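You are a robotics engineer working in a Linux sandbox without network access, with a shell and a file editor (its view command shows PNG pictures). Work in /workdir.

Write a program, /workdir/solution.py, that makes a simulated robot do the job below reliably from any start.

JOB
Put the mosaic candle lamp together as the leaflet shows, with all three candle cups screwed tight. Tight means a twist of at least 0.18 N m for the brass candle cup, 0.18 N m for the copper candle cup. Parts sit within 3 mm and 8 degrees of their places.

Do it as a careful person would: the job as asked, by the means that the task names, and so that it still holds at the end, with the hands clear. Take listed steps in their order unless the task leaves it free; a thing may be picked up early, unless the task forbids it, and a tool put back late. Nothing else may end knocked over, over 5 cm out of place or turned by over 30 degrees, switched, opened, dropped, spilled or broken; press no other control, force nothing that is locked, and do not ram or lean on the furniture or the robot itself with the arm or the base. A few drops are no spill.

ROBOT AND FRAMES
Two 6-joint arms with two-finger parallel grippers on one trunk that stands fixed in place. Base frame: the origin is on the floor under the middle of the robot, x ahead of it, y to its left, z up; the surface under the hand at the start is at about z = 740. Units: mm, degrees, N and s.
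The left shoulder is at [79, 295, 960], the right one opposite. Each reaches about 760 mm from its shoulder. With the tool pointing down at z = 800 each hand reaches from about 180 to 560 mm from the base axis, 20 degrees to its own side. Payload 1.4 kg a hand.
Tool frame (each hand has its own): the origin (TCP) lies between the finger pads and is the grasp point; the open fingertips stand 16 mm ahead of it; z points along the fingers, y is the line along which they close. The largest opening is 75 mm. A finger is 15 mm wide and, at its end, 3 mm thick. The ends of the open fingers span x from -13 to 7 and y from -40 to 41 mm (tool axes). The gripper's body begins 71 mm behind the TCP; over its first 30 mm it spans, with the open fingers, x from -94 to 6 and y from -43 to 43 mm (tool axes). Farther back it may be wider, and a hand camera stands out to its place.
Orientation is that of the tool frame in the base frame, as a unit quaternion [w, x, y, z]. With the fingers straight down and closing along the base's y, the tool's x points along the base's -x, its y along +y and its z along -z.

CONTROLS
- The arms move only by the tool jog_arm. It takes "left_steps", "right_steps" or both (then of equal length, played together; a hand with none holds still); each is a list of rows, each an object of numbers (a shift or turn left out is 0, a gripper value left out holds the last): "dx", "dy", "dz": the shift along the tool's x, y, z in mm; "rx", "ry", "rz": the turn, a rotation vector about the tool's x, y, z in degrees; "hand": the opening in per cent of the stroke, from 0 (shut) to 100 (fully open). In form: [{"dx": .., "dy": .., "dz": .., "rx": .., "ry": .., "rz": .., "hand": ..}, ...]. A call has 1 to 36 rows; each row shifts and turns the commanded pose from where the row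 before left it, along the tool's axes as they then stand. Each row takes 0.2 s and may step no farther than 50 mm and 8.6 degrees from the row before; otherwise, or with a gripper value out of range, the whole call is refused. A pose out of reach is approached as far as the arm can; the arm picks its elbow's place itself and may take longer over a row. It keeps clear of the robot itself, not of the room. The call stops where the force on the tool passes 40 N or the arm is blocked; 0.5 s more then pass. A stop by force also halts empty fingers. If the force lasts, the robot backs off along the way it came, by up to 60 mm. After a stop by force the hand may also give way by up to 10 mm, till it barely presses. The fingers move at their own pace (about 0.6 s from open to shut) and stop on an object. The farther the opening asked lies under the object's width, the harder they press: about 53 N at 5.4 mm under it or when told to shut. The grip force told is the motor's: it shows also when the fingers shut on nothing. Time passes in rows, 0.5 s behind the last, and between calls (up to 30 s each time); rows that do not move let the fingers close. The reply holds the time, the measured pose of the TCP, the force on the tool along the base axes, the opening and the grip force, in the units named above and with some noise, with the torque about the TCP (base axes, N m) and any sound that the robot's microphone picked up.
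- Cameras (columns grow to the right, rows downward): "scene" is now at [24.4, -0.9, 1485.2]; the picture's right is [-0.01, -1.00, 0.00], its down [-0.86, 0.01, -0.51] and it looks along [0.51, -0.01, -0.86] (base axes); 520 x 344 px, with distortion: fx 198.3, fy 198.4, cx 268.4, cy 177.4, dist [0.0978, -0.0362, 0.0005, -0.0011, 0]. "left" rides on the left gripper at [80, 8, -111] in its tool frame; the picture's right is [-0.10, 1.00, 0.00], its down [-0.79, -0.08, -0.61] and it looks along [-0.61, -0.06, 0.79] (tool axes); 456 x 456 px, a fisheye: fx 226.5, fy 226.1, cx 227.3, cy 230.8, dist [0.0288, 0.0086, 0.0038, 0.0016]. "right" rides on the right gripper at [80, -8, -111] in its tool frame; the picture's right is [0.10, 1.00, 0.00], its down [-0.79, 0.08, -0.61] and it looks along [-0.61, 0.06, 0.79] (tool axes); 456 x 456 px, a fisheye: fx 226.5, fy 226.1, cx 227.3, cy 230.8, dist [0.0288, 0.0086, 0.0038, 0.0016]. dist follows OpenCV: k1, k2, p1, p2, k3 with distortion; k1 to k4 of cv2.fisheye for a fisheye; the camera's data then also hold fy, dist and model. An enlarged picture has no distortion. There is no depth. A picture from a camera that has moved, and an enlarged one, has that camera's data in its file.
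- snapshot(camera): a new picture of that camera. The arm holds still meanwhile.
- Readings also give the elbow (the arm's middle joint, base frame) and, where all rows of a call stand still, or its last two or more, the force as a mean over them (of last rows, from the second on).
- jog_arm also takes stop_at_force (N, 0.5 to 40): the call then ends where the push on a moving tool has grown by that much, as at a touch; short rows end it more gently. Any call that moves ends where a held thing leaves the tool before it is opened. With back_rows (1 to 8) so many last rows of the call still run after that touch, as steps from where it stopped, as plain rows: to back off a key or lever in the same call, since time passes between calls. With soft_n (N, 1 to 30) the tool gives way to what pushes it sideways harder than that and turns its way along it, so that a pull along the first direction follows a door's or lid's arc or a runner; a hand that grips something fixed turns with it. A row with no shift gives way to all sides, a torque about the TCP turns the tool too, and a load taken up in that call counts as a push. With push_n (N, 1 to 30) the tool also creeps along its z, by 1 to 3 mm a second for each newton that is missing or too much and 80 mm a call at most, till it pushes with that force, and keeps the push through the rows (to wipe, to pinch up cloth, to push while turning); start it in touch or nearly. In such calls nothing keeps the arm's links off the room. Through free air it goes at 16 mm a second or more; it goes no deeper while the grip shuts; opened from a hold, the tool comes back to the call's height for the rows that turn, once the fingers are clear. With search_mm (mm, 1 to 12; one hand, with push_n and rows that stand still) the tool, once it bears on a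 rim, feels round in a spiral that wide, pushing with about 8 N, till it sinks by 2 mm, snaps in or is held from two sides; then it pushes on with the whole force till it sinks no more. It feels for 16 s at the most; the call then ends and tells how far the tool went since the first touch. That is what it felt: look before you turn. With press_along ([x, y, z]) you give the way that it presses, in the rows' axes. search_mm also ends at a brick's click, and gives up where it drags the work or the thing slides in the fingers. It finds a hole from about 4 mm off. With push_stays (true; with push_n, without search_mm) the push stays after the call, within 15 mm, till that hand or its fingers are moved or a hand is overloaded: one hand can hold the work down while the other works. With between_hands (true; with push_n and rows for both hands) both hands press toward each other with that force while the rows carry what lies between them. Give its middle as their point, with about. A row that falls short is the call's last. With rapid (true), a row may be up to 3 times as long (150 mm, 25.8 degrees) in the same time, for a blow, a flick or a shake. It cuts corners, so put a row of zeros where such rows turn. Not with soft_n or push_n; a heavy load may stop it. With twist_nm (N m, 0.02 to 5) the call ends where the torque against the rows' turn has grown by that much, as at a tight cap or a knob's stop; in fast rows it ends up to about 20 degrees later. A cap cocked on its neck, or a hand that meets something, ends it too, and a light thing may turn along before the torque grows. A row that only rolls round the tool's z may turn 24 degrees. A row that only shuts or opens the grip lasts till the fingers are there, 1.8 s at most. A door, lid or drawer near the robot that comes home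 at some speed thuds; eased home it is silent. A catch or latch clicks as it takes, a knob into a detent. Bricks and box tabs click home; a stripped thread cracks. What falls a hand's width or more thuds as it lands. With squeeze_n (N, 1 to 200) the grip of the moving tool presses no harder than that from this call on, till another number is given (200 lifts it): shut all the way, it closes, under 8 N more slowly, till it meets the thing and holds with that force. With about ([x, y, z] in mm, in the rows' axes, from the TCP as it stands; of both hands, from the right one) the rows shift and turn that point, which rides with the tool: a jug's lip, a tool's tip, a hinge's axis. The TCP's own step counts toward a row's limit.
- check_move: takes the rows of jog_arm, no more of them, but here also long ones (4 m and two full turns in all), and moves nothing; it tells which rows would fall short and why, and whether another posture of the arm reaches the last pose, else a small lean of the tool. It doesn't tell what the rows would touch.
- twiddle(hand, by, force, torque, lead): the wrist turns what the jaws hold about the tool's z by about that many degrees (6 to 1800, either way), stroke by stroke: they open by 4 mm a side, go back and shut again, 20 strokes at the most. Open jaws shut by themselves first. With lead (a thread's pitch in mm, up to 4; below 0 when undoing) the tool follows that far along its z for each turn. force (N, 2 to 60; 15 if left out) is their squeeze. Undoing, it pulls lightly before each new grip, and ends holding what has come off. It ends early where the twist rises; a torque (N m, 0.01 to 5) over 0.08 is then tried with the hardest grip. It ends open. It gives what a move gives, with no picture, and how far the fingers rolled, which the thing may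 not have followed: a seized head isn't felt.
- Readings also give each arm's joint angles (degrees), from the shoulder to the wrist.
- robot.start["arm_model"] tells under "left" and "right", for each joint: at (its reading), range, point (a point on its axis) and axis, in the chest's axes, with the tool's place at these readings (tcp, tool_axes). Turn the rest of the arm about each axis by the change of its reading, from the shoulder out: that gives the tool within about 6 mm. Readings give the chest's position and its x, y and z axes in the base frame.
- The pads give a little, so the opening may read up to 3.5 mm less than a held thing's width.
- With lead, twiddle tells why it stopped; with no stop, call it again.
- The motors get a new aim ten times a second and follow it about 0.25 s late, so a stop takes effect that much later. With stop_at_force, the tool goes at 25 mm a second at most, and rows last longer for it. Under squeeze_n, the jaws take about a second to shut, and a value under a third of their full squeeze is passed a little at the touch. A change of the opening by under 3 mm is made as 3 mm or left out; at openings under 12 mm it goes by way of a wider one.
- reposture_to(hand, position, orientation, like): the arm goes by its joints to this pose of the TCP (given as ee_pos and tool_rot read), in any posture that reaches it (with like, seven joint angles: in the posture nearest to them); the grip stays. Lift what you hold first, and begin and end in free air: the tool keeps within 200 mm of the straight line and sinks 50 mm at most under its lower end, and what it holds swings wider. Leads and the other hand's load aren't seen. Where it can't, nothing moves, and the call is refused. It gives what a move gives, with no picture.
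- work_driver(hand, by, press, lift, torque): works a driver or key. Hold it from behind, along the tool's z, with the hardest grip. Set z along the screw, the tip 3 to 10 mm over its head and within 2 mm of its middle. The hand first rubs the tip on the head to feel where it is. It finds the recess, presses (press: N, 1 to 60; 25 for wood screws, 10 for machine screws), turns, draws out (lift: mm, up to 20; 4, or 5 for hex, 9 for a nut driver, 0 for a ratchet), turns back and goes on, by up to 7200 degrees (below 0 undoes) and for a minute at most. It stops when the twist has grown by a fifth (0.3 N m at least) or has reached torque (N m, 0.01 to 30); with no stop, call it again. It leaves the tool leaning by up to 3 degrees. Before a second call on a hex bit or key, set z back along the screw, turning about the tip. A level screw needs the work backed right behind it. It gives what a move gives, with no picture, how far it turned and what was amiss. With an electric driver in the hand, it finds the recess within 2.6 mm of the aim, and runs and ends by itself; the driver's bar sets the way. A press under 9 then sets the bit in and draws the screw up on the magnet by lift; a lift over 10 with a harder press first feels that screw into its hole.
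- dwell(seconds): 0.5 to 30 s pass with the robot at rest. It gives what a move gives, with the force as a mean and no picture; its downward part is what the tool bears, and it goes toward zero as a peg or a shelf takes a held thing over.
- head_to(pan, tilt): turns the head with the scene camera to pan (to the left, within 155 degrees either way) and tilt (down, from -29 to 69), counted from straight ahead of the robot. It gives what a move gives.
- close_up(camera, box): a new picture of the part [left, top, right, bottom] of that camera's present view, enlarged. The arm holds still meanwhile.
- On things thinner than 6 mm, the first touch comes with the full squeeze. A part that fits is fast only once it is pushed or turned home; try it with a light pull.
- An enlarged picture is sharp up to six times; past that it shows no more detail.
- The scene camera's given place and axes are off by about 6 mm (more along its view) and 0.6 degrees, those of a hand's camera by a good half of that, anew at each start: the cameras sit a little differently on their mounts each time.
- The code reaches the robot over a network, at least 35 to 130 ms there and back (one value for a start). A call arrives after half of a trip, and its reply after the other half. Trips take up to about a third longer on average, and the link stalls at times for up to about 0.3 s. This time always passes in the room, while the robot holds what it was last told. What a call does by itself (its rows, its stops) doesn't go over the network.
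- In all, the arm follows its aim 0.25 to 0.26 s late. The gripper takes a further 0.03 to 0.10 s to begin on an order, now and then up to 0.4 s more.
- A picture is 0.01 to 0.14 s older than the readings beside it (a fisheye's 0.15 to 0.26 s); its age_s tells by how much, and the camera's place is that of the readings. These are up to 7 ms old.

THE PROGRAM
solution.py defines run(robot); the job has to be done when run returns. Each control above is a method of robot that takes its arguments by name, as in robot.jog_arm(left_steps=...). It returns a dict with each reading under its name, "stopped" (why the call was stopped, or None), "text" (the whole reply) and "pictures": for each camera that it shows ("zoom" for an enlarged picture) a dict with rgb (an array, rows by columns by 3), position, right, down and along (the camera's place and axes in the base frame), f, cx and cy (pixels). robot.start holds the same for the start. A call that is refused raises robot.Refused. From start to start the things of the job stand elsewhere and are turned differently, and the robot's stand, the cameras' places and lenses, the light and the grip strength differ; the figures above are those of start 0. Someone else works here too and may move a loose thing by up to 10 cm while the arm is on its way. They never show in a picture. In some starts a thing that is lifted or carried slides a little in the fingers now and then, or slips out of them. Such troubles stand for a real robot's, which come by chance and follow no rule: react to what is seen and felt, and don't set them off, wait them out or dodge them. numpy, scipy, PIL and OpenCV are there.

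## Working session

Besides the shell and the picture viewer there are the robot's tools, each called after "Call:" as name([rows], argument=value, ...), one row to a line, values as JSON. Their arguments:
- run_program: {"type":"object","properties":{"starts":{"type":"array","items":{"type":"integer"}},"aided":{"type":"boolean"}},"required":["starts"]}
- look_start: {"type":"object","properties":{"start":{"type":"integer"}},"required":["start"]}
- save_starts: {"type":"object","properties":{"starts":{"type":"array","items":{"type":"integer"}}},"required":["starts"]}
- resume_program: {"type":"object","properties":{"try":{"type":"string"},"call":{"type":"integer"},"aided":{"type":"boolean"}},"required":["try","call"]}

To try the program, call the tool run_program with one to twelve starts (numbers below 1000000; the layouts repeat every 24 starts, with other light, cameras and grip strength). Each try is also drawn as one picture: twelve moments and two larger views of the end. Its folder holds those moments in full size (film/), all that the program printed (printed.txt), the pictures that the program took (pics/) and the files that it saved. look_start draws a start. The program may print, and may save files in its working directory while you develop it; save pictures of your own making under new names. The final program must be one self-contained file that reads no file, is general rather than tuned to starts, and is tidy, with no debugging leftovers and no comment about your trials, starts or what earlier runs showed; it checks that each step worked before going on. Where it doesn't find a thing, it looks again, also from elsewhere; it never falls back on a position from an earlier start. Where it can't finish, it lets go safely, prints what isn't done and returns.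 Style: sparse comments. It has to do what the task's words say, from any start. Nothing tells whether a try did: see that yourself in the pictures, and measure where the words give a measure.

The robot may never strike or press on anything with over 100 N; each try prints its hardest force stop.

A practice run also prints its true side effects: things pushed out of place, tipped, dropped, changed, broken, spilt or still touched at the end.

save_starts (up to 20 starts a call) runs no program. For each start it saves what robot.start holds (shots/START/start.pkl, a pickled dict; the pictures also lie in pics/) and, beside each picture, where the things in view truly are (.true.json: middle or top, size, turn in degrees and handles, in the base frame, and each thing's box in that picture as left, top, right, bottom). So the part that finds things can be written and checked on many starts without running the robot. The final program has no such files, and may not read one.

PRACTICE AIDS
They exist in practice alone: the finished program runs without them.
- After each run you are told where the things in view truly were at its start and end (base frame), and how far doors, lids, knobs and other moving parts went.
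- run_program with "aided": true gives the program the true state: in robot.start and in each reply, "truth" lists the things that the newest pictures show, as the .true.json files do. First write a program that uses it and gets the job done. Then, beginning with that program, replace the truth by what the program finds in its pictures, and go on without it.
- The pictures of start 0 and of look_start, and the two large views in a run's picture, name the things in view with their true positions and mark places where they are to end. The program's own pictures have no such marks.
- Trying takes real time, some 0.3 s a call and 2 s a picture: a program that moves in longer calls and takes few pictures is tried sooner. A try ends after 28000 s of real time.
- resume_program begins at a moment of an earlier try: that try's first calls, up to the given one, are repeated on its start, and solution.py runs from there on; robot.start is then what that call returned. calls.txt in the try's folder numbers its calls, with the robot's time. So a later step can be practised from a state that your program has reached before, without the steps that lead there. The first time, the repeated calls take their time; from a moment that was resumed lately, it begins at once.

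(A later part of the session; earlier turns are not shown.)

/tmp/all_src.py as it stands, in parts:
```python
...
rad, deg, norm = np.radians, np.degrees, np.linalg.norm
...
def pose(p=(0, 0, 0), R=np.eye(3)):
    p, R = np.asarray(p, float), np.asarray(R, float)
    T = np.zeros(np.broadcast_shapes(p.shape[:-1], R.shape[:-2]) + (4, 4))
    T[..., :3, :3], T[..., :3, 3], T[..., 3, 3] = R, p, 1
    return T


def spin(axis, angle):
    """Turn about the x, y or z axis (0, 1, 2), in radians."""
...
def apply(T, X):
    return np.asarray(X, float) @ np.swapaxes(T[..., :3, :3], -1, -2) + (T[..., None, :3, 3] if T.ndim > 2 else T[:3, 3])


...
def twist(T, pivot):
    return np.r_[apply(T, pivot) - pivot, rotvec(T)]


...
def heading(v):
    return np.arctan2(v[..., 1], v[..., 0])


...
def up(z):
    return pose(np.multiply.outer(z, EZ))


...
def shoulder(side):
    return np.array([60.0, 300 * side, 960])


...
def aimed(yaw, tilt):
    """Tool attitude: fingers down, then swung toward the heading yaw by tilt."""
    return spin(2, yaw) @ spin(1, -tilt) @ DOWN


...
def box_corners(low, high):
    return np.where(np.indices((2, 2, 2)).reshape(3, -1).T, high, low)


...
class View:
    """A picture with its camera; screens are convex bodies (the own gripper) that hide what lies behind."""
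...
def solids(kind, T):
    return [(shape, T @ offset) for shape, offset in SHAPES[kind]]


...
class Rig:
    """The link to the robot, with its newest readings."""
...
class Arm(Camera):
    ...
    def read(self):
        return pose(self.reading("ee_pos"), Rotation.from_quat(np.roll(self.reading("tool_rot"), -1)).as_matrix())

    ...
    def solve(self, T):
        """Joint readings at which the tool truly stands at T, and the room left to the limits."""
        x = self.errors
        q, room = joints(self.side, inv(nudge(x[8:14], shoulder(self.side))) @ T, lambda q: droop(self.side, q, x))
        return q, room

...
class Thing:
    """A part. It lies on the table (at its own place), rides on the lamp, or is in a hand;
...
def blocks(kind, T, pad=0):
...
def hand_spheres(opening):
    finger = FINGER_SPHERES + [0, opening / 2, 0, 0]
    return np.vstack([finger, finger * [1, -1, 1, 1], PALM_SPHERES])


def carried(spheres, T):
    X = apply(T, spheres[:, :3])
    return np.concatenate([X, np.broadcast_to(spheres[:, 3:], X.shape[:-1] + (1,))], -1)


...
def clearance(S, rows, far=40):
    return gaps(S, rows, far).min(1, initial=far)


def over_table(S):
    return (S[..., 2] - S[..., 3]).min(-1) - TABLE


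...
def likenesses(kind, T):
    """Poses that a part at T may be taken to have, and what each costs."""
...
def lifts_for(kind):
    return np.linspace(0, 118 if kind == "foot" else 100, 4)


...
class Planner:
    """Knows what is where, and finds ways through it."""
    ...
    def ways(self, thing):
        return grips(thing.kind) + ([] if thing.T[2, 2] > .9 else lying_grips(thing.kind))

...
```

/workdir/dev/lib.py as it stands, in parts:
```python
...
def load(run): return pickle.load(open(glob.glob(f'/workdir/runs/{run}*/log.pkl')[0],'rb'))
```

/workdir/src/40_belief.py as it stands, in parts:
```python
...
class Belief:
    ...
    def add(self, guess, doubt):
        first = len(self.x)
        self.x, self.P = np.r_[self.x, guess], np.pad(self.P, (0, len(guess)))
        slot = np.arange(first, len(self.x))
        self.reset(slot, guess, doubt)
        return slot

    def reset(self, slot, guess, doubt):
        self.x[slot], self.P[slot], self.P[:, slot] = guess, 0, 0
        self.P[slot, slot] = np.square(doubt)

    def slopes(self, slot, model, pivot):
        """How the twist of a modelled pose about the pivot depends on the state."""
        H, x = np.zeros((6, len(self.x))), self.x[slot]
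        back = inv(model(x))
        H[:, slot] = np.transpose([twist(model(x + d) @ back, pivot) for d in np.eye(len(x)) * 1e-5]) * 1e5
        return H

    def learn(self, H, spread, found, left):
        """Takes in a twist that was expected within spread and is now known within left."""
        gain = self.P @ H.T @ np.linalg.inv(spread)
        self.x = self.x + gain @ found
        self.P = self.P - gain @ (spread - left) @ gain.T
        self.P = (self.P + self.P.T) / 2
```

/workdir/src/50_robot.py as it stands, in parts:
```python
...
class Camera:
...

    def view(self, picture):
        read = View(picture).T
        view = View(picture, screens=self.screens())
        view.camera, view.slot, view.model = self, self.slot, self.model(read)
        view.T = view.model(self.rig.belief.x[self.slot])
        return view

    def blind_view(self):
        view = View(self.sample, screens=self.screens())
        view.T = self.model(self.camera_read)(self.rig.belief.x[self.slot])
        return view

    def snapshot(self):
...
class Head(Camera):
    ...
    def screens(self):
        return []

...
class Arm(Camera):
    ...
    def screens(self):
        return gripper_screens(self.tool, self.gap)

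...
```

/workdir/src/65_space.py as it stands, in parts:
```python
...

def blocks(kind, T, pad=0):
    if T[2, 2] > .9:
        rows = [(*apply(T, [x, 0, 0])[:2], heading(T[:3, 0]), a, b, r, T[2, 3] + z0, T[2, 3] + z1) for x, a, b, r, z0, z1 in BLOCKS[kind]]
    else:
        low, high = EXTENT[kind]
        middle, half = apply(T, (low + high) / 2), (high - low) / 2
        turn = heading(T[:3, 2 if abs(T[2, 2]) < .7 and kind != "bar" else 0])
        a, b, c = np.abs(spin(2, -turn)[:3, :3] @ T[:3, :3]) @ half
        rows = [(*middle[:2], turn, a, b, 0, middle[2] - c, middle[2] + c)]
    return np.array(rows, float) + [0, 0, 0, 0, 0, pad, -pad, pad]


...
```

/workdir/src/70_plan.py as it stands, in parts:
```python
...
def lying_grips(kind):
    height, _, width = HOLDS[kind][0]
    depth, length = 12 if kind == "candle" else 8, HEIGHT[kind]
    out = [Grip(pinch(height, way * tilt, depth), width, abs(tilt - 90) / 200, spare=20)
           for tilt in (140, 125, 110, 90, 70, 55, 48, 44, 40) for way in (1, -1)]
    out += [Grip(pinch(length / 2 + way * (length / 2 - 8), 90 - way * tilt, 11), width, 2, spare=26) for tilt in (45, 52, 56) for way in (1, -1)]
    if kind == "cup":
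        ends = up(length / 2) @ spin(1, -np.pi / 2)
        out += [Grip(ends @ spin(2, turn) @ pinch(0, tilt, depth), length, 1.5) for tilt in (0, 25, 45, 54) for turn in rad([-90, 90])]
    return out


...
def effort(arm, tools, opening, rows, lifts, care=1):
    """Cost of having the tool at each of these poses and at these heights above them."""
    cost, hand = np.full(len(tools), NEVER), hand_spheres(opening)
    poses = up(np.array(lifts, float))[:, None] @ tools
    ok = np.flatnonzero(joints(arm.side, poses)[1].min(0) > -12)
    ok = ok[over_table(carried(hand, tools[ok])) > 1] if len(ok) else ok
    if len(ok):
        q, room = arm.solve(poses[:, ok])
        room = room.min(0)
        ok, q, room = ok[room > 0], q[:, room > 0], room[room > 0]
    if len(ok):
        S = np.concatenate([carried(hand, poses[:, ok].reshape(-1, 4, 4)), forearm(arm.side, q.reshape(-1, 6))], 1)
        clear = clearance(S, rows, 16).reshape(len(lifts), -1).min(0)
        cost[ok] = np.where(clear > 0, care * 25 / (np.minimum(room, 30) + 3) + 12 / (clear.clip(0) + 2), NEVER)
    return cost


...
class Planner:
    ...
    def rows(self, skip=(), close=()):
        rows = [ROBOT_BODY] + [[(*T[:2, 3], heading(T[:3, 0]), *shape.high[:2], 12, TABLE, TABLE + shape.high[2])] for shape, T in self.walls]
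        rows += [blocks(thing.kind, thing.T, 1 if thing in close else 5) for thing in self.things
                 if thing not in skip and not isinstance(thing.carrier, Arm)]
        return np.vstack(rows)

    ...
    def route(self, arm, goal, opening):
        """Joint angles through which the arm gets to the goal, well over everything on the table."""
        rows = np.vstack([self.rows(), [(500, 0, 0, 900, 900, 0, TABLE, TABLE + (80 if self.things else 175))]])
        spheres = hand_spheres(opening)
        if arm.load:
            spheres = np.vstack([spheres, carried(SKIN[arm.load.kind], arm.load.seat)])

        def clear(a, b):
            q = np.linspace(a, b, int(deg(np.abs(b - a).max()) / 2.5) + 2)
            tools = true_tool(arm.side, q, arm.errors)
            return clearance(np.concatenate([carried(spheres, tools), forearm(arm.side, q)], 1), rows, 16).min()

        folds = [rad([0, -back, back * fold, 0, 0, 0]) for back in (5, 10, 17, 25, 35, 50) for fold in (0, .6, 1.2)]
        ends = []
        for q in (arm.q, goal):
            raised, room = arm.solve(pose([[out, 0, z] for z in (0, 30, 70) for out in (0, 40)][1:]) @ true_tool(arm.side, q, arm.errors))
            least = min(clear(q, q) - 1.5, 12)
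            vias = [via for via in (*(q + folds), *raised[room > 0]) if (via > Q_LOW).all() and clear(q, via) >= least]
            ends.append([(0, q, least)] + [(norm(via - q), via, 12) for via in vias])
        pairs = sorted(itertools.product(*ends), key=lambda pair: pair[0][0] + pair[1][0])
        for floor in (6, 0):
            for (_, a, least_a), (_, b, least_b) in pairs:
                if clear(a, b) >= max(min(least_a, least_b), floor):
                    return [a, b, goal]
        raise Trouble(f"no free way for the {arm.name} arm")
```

View /workdir/start0/pics/000_scene.png

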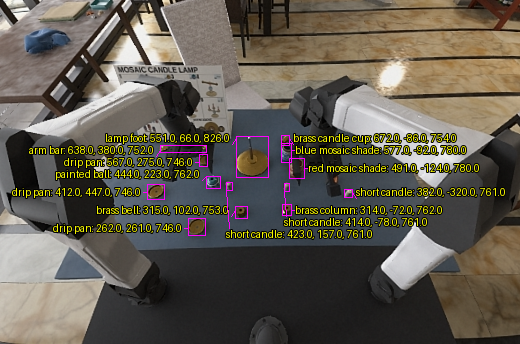

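```bash
cd /workdir/dev; cat > /tmp/t1.py <<'E'
import sys; sys.path.insert(0,'/workdir/dev')
from lib import *
class Dummy:
    def __init__(s,start): s.start=start
n=2
rig=Rig(Dummy(pickle.load(open(f'/workdir/shots/{n}/start.pkl','rb'))));P=Planner(rig);parts,walls=pickle.load(open(f'/workdir/dev/layout{n}.pkl','rb'))
P.things=[Thing(rig.belief,*part,[*base[:2,3],heading(base[:3,0])],seat) for part,base,seat in parts]
t=max([t for t in P.things if t.kind=='cup'],key=lambda t:t.T[0,3]);print(t.middle,deg(heading(t.T[:3,2])))
arm=rig.arms[1]
poses,extra=likenesses('cup',t.T)
for g in P.ways(t):
    tools=poses@g.T
    for k,T in enumerate(tools):
        r=arm.solve(up(lifts_for('cup'))@T)[1];S=carried(hand_spheres(g.opening),T[None])
        if r.min()>-8 and over_table(S)[0]>-4: print(k,g.width,round(deg(np.arccos(-T[2,2]))),round(deg(heading(T[:3,2]))),T[:3,3],r,over_table(S),clearance(S,blocks('cup',t.T,1)))
for n in range(20):
    import json
    tr=json.load(open(f'/workdir/shots/{n}/pics/000_scene.true.json'))['things']
    print(n,[(t['name'].split()[-1],round(min(norm(np.array(t['centre'][:2])-shoulder(s)[:2]) for s in (1,-1))),t['centre'][:2],t['yaw']) for t in tr if min(norm(np.array(t['centre'][:2])-shoulder(s)[:2]) for s in (1,-1))>660])
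E
python3 /tmp/t1.py
```

```text
[ 733.99 -124.27  753.4 ] -140.99999999999997
0 []
1 []
2 [('bar', 725, [720.0, -1.0], -165.0), ('column', 682, [709.0, 90.0], -47.0), ('cup', 697, [735.0, -125.0], 39.0)]
3 [('shade', 684, [686.0, -25.0], 2.0)]
4 [('bar', 702, [710.0, 36.0], -79.0), ('shade', 736, [781.0, -153.0], -112.0)]
5 []
6 [('candle', 704, [746.0, -141.0], 73.0)]
7 [('candle', 709, [727.0, -59.0], 37.0), ('shade', 684, [731.0, -167.0], -2.0)]
8 [('foot', 689, [686.0, -13.0], -16.0)]
9 [('shade', 709, [727.0, 59.0], 43.0), ('shade', 669, [727.0, -356.0], -49.0), ('shade', 689, [704.0, -55.0], -66.0)]
10 [('candle', 724, [723.0, 10.0], -120.0)]
11 [('foot', 660, [683.0, 82.0], 162.0)]
12 [('shade', 672, [718.0, -166.0], 100.0)]
13 [('shade', 712, [746.0, 110.0], -9.0)]
14 []
15 [('pan', 674, [694.0, -70.0], -52.0), ('shade', 662, [708.0, -164.0], 11.0)]
16 [('cup', 694, [724.0, -99.0], 76.0)]
17 [('shade', 705, [724.0, -63.0], -125.0)]
18 []
19 []
```

```bash
cd /workdir/dev; sed -i 's/if r.min()>-8 and over_table(S)\[0\]>-4:/if r[0]>-60 and T[2,2]>-.8:/; /^for n in range(20)/,$d' /tmp/t1.py; python3 /tmp/t1.py
```

```text
[ 733.99 -124.27  753.4 ] -140.99999999999997
0 28 88 39 [ 726.22 -130.56  753.75] [31.59 34.83 37.02 39.96] [-82.51] [6.]
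2 28 88 19 [ 724.54 -127.53  753.75] [27.51 29.22 31.72 34.94] [-82.51] [1.79]
4 28 88 59 [ 728.84 -132.84  753.75] [ 1.11 13.7  19.99 23.59] [-82.51] [1.79]
6 28 88 4 [ 724.02 -124.97  753.75] [28.57 30.22 32.68 35.86] [-82.51] [-1.11]
0 27 88 39 [ 723.92 -132.43  754.85] [32.36 34.19 36.45 39.46] [-81.41] [5.5]
2 27 88 19 [ 721.73 -128.49  754.85] [26.77 28.55 31.13 34.4 ] [-81.41] [0.4]
4 27 88 59 [ 727.31 -135.38  754.85] [ 4.75 15.6  21.48 24.89] [-81.41] [0.4]
6 27 88 4 [ 721.06 -125.18  754.85] [27.83 29.56 32.09 35.33] [-81.41] [-0.96]
0 27 58 39 [ 725.24 -131.35  758.66] [15.86 16.78 15.55 11.87] [-5.18] [5.5]
2 27 58 19 [ 723.35 -127.93  758.66] [28.39 29.22 28.53 26.25] [-5.18] [0.37]
6 27 58 4 [ 722.76 -125.06  758.66] [26.61 27.44 26.69 24.28] [-5.18] [-1.99]
1 27 46 39 [ 725.09 -131.48  758.41] [-39.2  -39.19 -39.18 -39.18] [-6.43] [5.5]
3 27 46 19 [ 723.16 -128.    758.41] [-58.21 -58.2  -58.19 -58.18] [-6.43] [0.55]
7 27 46 4 [ 722.57 -125.07  758.41] [-52.09 -52.1  -52.12 -52.13] [-6.43] [-1.85]
0 27 103 39 [ 723.87 -132.46  752.75] [14.96 13.7  14.01 15.4 ] [-112.54] [5.5]
1 27 73 39 [ 723.93 -132.42  754.96] [-51.53 -51.53 -51.53 -51.53] [-56.49] [5.5]
2 27 103 19 [ 721.68 -128.51  752.75] [ 9.43  9.32 10.32 12.21] [-112.54] [0.39]
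5 27 73 59 [ 727.32 -135.36  754.96] [-42.86 -37.57 -37.57 -37.57] [-56.49] [0.39]
6 27 103 4 [ 721.   -125.18  752.75] [10.32 10.09 11.   12.83] [-112.54] [-1.93]
7 27 73 4 [ 721.08 -125.17  754.96] [-57.39 -57.39 -57.4  -57.4 ] [-56.49] [-1.97]
0 27 73 39 [ 724.38 -132.05  756.87] [36.02 38.7  40.05 40.14] [-44.79] [5.5]
2 27 73 19 [ 722.3  -128.29  756.87] [43.25 47.57 48.88 49.06] [-44.79] [0.37]
4 27 73 59 [ 727.62 -134.86  756.87] [-0.91  6.55  8.94  8.27] [-44.79] [0.37]
6 27 73 4 [ 721.66 -125.13  756.87] [42.74 46.19 47.49 47.67] [-44.79] [-1.65]
1 27 38 39 [ 725.66 -131.01  759.26] [-37.12 -37.12 -37.11 -37.1 ] [3.05] [5.5]
3 27 38 19 [ 723.86 -127.76  759.26] [-57.76 -57.75 -57.74 -57.73] [3.05] [0.37]
7 27 38 4 [ 723.3  -125.02  759.26] [-51.14 -51.15 -51.16 -51.18] [3.05] [-1.98]
1 27 58 39 [ 724.42 -132.02  756.96] [-43.7  -43.7  -43.69 -43.69] [-29.75] [5.5]
2 27 118 19 [ 722.14 -128.35  750.7 ] [-7.34  0.58 -1.83 -2.29] [-136.07] [0.41]
3 27 58 19 [ 722.34 -128.28  756.96] [-59.09 -59.08 -59.07 -59.07] [-29.75] [0.43]
6 27 118 4 [ 721.49 -125.15  750.7 ] [-36.18   1.83  -1.05  -1.7 ] [-136.07] [-1.98]
7 27 58 4 [ 721.7  -125.13  756.96] [-54.09 -54.1  -54.11 -54.12] [-29.75] [-1.98]
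1 27 40 39 [ 725.51 -131.13  759.06] [-37.57 -37.57 -37.56 -37.55] [3.03] [8.5]
3 27 40 19 [ 723.67 -127.82  759.06] [-57.86 -57.85 -57.84 -57.83] [3.03] [3.37]
7 27 40 4 [ 723.11 -125.03  759.06] [-51.35 -51.36 -51.37 -51.39] [3.03] [1.01]
1 27 44 39 [ 725.22 -131.37  758.63] [-38.61 -38.6  -38.6  -38.59] [-2.46] [8.5]
3 27 44 19 [ 723.33 -127.94  758.63] [-58.08 -58.07 -58.07 -58.06] [-2.46] [3.45]
7 27 44 4 [ 722.74 -125.06  758.63] [-51.82 -51.84 -51.85 -51.86] [-2.46] [1.03]
1 27 48 39 [ 724.96 -131.58  758.18] [-39.83 -39.83 -39.82 -39.81] [-10.39] [8.5]
3 27 48 19 [ 723.01 -128.05  758.18] [-58.34 -58.33 -58.32 -58.31] [-10.39] [3.46]
7 27 48 4 [ 722.4  -125.08  758.18] [-52.38 -52.39 -52.4  -52.41] [-10.39] [1.09]
2 27 48 19 [ 724.27 -127.62  759.67] [-24.46 -30.33 -52.88 -92.12] [4.35] [3.37]
6 27 48 4 [ 723.74 -124.99  759.67] [ -42.07  -48.21  -71.03 -110.54] [4.35] [1.05]
1 27 43 39 [ 720.6  -135.11  761.08] [-38.06 -38.05 -38.05 -38.04] [1.87] [11.5]
3 27 43 19 [ 717.7  -129.88  761.08] [-57.98 -57.97 -57.96 -57.95] [1.87] [6.38]
7 27 43 4 [ 716.8  -125.47  761.08] [-51.58 -51.59 -51.61 -51.62] [1.87] [4.01]
1 27 50 39 [ 719.95 -135.64  760.02] [-40.24 -40.23 -40.23 -40.22] [-12.26] [11.5]
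3 27 50 19 [ 716.91 -130.15  760.02] [-58.43 -58.42 -58.41 -58.4 ] [-12.26] [6.42]
7 27 50 4 [ 715.97 -125.53  760.02] [-52.57 -52.58 -52.6  -52.61] [-12.26] [4.03]
1 27 54 39 [ 719.62 -135.9   759.37] [-41.75 -41.74 -41.74 -41.73] [-20.21] [11.5]
3 27 54 19 [ 716.51 -130.29  759.37] [-58.72 -58.72 -58.71 -58.7 ] [-20.21] [6.41]
7 27 54 4 [ 715.55 -125.56  759.37] [-53.24 -53.25 -53.27 -53.28] [-20.21] [4.04]
```

```bash
cd /workdir/dev; python3 - <<'E'
s=open('/workdir/src/70_plan.py').read()
s=s.replace("90 - way * tilt, 11), width, 2, spare=26) for tilt in (45, 52, 56) for way in (1, -1)]","tilt - way * 90, 11), width, 2, spare=26) for tilt in (46, 52, 55, 58) for way in (1, -1)]")
open('/workdir/src/70_plan.py','w').write(s)
E
sed -i 's/if r\[0\]>-60 and T\[2,2\]>-.8:/if r.min()>-5 and over_table(S)[0]>-4:/' /tmp/t1.py; python3 /tmp/t1.py; python3 plantest.py 1 2
```

```text
[ 733.99 -124.27  753.4 ] -140.99999999999997
2 27 50 19 [ 718.12 -129.73  761.55] [13.64 13.05  9.84  2.19] [6.49] [6.37]
2 27 53 19 [ 717.74 -129.86  761.13] [22.5  22.53 20.75 16.85] [6.49] [6.39]
6 27 53 4 [ 716.85 -125.47  761.13] [20.39 20.39 18.46 14.19] [6.49] [4.02]
0 27 56 39 [ 720.34 -135.32  760.69] [16.26 16.64 14.86 10.4 ] [2.] [11.5]
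2 27 56 19 [ 717.39 -129.99  760.69] [29.03 29.47 28.41 25.73] [2.] [6.43]
6 27 56 4 [ 716.47 -125.5   760.69] [27.21 27.64 26.5  23.66] [2.] [4.01]
2 moves 26 49s pan:r 139/0>-90/0@320,-280 w59 15 | cup:r 15/44>70/-43@260,-460 w27 15 | foot~:l -90/50>-105/50@289,60 w8 7 | bell!:l -99/-21>65/-21 w43 10 | ball!:l 69/-19>65/-19 w50 10 | bar~:r 0/50>0/50@661,-17 w32 11 | crowd:1 0 | shade:r 0/42>-19/42@420,-240 w60 15 | bar:r 15/50>90/50@440,120 w32 21 | bar!:l -90/0>-105/0 w32 12 | column:l -9/56>20/56@500,320 w28 19 | column!:l 50/15>-84/15 w28 10 | pan!:l 110/0>65/0 w59 9 | pan!:r -90/0>-45/0 w59 10 | pan!:l -9/15>-24/15 w59 10 | cup:r 39/56>-69/-31@440,80 w27 23 | cup!:l -130/0>65/0 w28 12 | cup!:r -80/0>-45/0 w28 12 | cup:r 73/24>16/24@335,-303 w34 33 | cup:r -74/-33>100/55@400,220 w27 22 | cup!:l 70/0>-154/0 w28 13 | candle!:l 29/0>75/0 w18 11 | candle!:r -59/15>44/15 w18 10 | candle!:r -39/30>44/30 w18 11 | shade!:l -90/30>-74/30 w60 10 | shade!:r 9/15>55/15 w60 10 | shade!:r -59/30>55/30 w60 10
```

```bash
cd /workdir; python3 - <<'E'
s=open('src/70_plan.py').read()
s=s.replace("clear = clearance(S, rows, 16).reshape(len(lifts), -1).min(0)","clear = clearance(S, np.vstack([rows, parked(-arm.side)]), 16).reshape(len(lifts), -1).min(0)")
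s=s.replace("rows = np.vstack([self.rows(), [(500, 0, 0, 900, 900, 0, TABLE, TABLE + (80 if self.things else 175))]])",
"rows = np.vstack([self.rows(), parked(-arm.side), (500, 0, 0, 900, 900, 0, TABLE, TABLE + (80 if self.things else 175))])")
open('src/70_plan.py','w').write(s)
s=open('src/65_space.py').read()
s=s.replace('''def blocks(kind, T, pad=0):''','''def parking(side):
    return pose([230, 480 * side, 1050]) @ aimed(rad(45 * side), rad(20))


def parked(side):
    return 170, 420 * side, 0, 0, 0, 130, 1020, 1400


def blocks(kind, T, pad=0):''')
open('src/65_space.py','w').write(s)

s=open('src/40_belief.py').read()
s=s.replace('''    def slopes(self''','''    def loosen(self, slot, doubt):
        self.P[slot, slot] += np.square(doubt)

    def slopes(self''')
open('src/40_belief.py','w').write(s)

s=open('src/50_robot.py').read()
s=s.replace('''    def view(self, picture):
        read = View(picture).T
        view = View(picture, screens=self.screens())
        view.camera, view.slot, view.model = self, self.slot, self.model(read)
        view.T = view.model(self.rig.belief.x[self.slot])
        return view

    def blind_view(self):
        view = View(self.sample, screens=self.screens())
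        view.T = self.model(self.camera_read)(self.rig.belief.x[self.slot])
        return view
''','''    def view(self, picture, read=None):
        view = View(picture, screens=self.screens())
        view.slot, view.model = self.slot, self.model(view.T if read is None else read)
        view.T = view.model(self.rig.belief.x[self.slot])
        return view

    def blind_view(self):
        return self.view(self.sample, self.camera_read)
''')
open('src/50_robot.py','w').write(s)
E
cat > src/60_things.py <<'E'


# ---------------------------------------------------------------- things, and looking at them

PLAY = np.square([.5, .5, .4, *rad([.12, .12, .12])])


class Thing:
    """A part. Its seat is its pose on what carries it: an arm, another part, or else its own
    place (x, y, turn) on the table."""

    def __init__(self, belief, kind, colour):
        self.belief, self.kind, self.colour = belief, kind, colour
        self.slot, self.seat, self.carrier, self.fitted = belief.add(np.zeros(3), np.ones(3)), HERE, None, False

    def __str__(self):
        return f"{self.colour} {self.kind}"

    def put(self, base, seat=HERE, doubt=(2, 2, .1)):
        self.belief.reset(self.slot, [*base[:2, 3], heading(base[:3, 0])], doubt)
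        self.seat, self.carrier = seat, None

    def model(self, x):
        return pose([x[0], x[1], TABLE]) @ spin(2, x[2]) @ self.seat

    @property
    def T(self):
        if self.carrier is None:
            return self.model(self.belief.x[self.slot])
        return (self.carrier.tool if isinstance(self.carrier, Arm) else self.carrier.T) @ self.seat

    @property
    def bodies(self):
        return solids(self.kind, self.T)

    @property
    def middle(self):
        return apply(self.T, [0, 0, HEIGHT[self.kind] / 2])

    def corners(self, margin=0):
        low, high = EXTENT[self.kind]
        return apply(self.T, box_corners(low - margin, high + margin))

    def spread(self, view, pivot):
        """How the thing's pose in the view depends on the belief, and how uncertain it is."""
        H = self.belief.slopes(self.slot, self.model, pivot) - self.belief.slopes(view.slot, view.model, pivot)
        return H, H @ self.belief.P @ H.T + np.diag(PLAY)


class Sighting(Fit):
    """Fit of bodies that go with a thing to views taken from one place."""

    def __init__(self, views, thing, bodies, pivot, others=(), search=0, start=HERE):
        for view in views:
            view.T = view.model(thing.belief.x[view.slot])
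        self.thing, (self.H, self.spread) = thing, thing.spread(views[0], pivot)
        super().__init__(views, bodies, pivot, self.spread, search, others, start=start)
        self.found, self.left = twist(self.M, pivot), np.linalg.inv(self.info / 4 + self.prior)
        self.surprise = np.sqrt(self.found @ self.prior @ self.found)

    def accept(self):
        """Learns from the fit, and gives the thing's pose just as it was seen."""
        view, belief = self.views[0], self.thing.belief
        seen = inv(view.T) @ self.M @ self.thing.T
        belief.learn(self.H, self.spread, self.found, self.left)
        return view.model(belief.x[view.slot]) @ seen
E
cat runs/014_start3/solution.py; cat runs/012_start3/notes.txt | head -50
```

```text
import sys; sys.path.insert(0,'/workdir/dev')
from exp import *
def run(robot):
    tap=Tap(robot);rig=Rig(tap);b=rig.belief;L,R=rig.arms
    th=things_from_truth(rig,tap.truth);x=X(rig,th);foot=th[0];bar=x.near('bar')
    def vis(arm,name,n=3,s=6):
        v=arm.blind_view();c=[t for t in th if t.kind not in('cup','bar','foot') and v.shows(t.corners()).all() and abs(v.project(t.middle)-228).max()<150]
        for i,t in enumerate(sorted(c,key=lambda t:norm(t.middle-v.eye))[:n]): x.look(arm,t,f'{name}{i}',s if i==0 else 5)
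    try:
        R.line(up(20)@R.tool);x.go(R,pose([230,-480,1050])@aimed(rad(-45),rad(20)))
        L.line(up(20)@L.tool);x.go(L,pose([420,300,920])@aimed(0,rad(5)));vis(L,'a',3,25)
        x.go(L,pose([430,250,900])@aimed(rad(90),rad(-25)));vis(L,'b',2,10)
        x.go(L,pose([450,300,900])@aimed(rad(-90),rad(-25)));vis(L,'c',2)
        x.go(L,pose([400,280,880])@aimed(0,rad(40)));vis(L,'d',2)
        for gap in (75,40,0):
            L.fingers(gap,rest=3);v=L.close_up(apply(L.tool,[[0,-gap/2-8,20],[0,gap/2+8,20],[-20,0,-20],[10,0,-20]]))
            pickle.dump((v.picture,v.T,L.tool,L.gap),open(f'fing{gap}.pkl','wb'))
        pan=x.near('pan',(447,292))
        for tilt in (0,-25,40):
            G=pose([320,280,775])@aimed(rad(0 if tilt>=0 else 70),rad(tilt))
            x.go(L,up(70)@G);L.line(G,rest=3);x.look(L,pan,f't{tilt}',3) if L.blind_view().shows(pan.middle[None])[0] else say('unseen')
            out=[]
            for z in np.arange(764,746,-1.5):
                T=up(z-775)@G;L.shift(T@HERE if 0 else up(1.5)@T,T,rest=2);out.append((round(L.tool[2,3]-740,1),L.reading('wrist_force')[2]))
            L.shift(T,up(-6)@T,rest=2);out.append((round(L.tool[2,3]-740,1),L.reading('wrist_force')[2]))
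            say('touch',tilt,[(float(a),c) for a,c in out]);L.line(up(70)@G)
        # bar by its end
        L.fingers(55)
        G=bar.T@pose([95,0,19])@aimed(np.pi,rad(20))@pose([3,0,0]);x.go(L,up(70)@G);x.look(L,bar,'bar',5)
        G=bar.T@pose([95,0,20])@aimed(np.pi,rad(20))@pose([3,0,0])@pose([-4,0,0]);L.line(up(20)@G,rest=3);L.line(G,pace=8,rest=2);x.state(L,G,'bar')
        L.fingers(0);x.state(L,G,'shut');L.line(up(60)@G,pace=8,rest=3);x.state(L,up(60)@G,'lifted');L.snapshot();say(x.truth('bar'))
        rig.call('dwell',seconds=8);L.snapshot();say(x.truth('bar'),L.reading('mean force'))
        L.line(G,pace=8);L.fingers(55);L.line(up(60)@G)
        G=bar.T@pose([0,0,19])@aimed(np.pi,0)@pose([3,0,0]);L.line(up(60)@G,rest=3);x.look(L,bar,'bar2',15)
        G=bar.T@pose([0,0,19])@aimed(np.pi,0)@pose([3,0,0]);L.line(up(20)@G,rest=3);L.line(G,pace=8,rest=2);L.fingers(0);x.state(L,G,'shut')
        L.line(up(60)@G,pace=8,rest=5);x.state(L,up(60)@G,'lifted');L.snapshot();say(x.truth('bar'),L.reading('mean force'))
        L.line(G,pace=8);L.fingers(50);L.line(up(230)@G)
        # foot by the rod
        G=pose(foot.T[:3,3]+[0,0,150])@aimed(rad(-30),rad(20))@pose([3,0,0]);x.go(L,up(70)@G);x.look(L,foot,'foot',5)
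        G=pose(foot.T[:3,3]+[0,0,150])@aimed(rad(-30),rad(20))@pose([3,0,0]);L.line(G,pace=10,rest=3);L.fingers(0);x.state(L,G,'shut')
        for dz in (10,10,10,10):
            L.shift(G,up(dz)@G,pace=5,rest=4);x.state(L,G,'lift');L.snapshot();say(x.truth('foot'))
        G2=pose([-70,-40,0])@G;L.shift(G,G2,pace=10,rest=4);x.state(L,G2,'moved');L.snapshot();say(x.truth('foot'))
        L.line(up(-1)@G2,pace=5,rest=3);x.state(L,G2,'down');L.fingers(50);L.line(up(70)@G2)
    finally: tap.save()
0 above [  0.67   1.43 115.98]
   [-0.48 -3.44 39.63] t 13.399999999999999 None ['the right tool went since the first touch: [-2.3, 0.2, -71.1]']
 miss [ -5.07  -1.21 -77.36   0.74  -0.68  -0.29] F [0.7, -1.0, 1.8] [0.0, -0.04, 0.0] gap 39.9
held h0 0.67 [0.67 0.78 1.36 0.95 3.25 0.05]
1 above [ -0.12  -0.33 117.38]
   [ 0.06 -1.91 50.21] t 15.000000000000007 None ['the right tool went since the first touch: [-1.7, 1.7, -62.5]']
 miss [ -2.65  -2.75 -66.85   1.37  -2.92  -0.03] F [0.2, 0.5, 2.3] [-0.02, 0.05, -0.01] gap 39.6
held h1 0.57 [ 0.04 -0.23  0.17  1.45  4.57  0.18]
2 above [  0.02  -2.72 116.68]
   [-1.86 -2.97 63.52] t 17.39999999999999 None ['the right tool went since the first touch: [-1.7, 2.0, -48.8]']
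 miss [ -2.87   0.7  -53.53  -0.56  -2.89  -1.3 ] F [0.4, -0.8, 2.9] [0.0, -0.01, -0.01] gap 39.3
held h2 0.46 [ 0.21  0.13  0.34  0.27  2.77 -0.02]
3 above [  0.12  -1.67 116.67]
   [ 0.73 -0.49 43.2 ] t 12.599999999999994 None []
 miss [ -0.33   0.29 -73.82   1.09  -0.63   0.7 ] F [-1.1, 1.7, 1.4] [-0.01, 0.01, 0.03] gap 39.3
held h3 0.52 [-0.09 -0.34 -0.4  -0.49  0.07 -0.  ]
4 above [ -0.11   1.58 119.38]
   [-2.07 -2.35 48.21] t 16.89999999999999 None ['the right tool went since the first touch: [-1.9, -0.9, -63.9]']
 miss [ -4.52  -0.17 -68.83   0.46  -1.68  -1.26] F [0.7, -0.3, 1.8] [-0.01, -0.05, 0.0] gap 38.3
held h4 0.44 [-0.38 -0.05  0.11  1.83  3.34  0.08]
```

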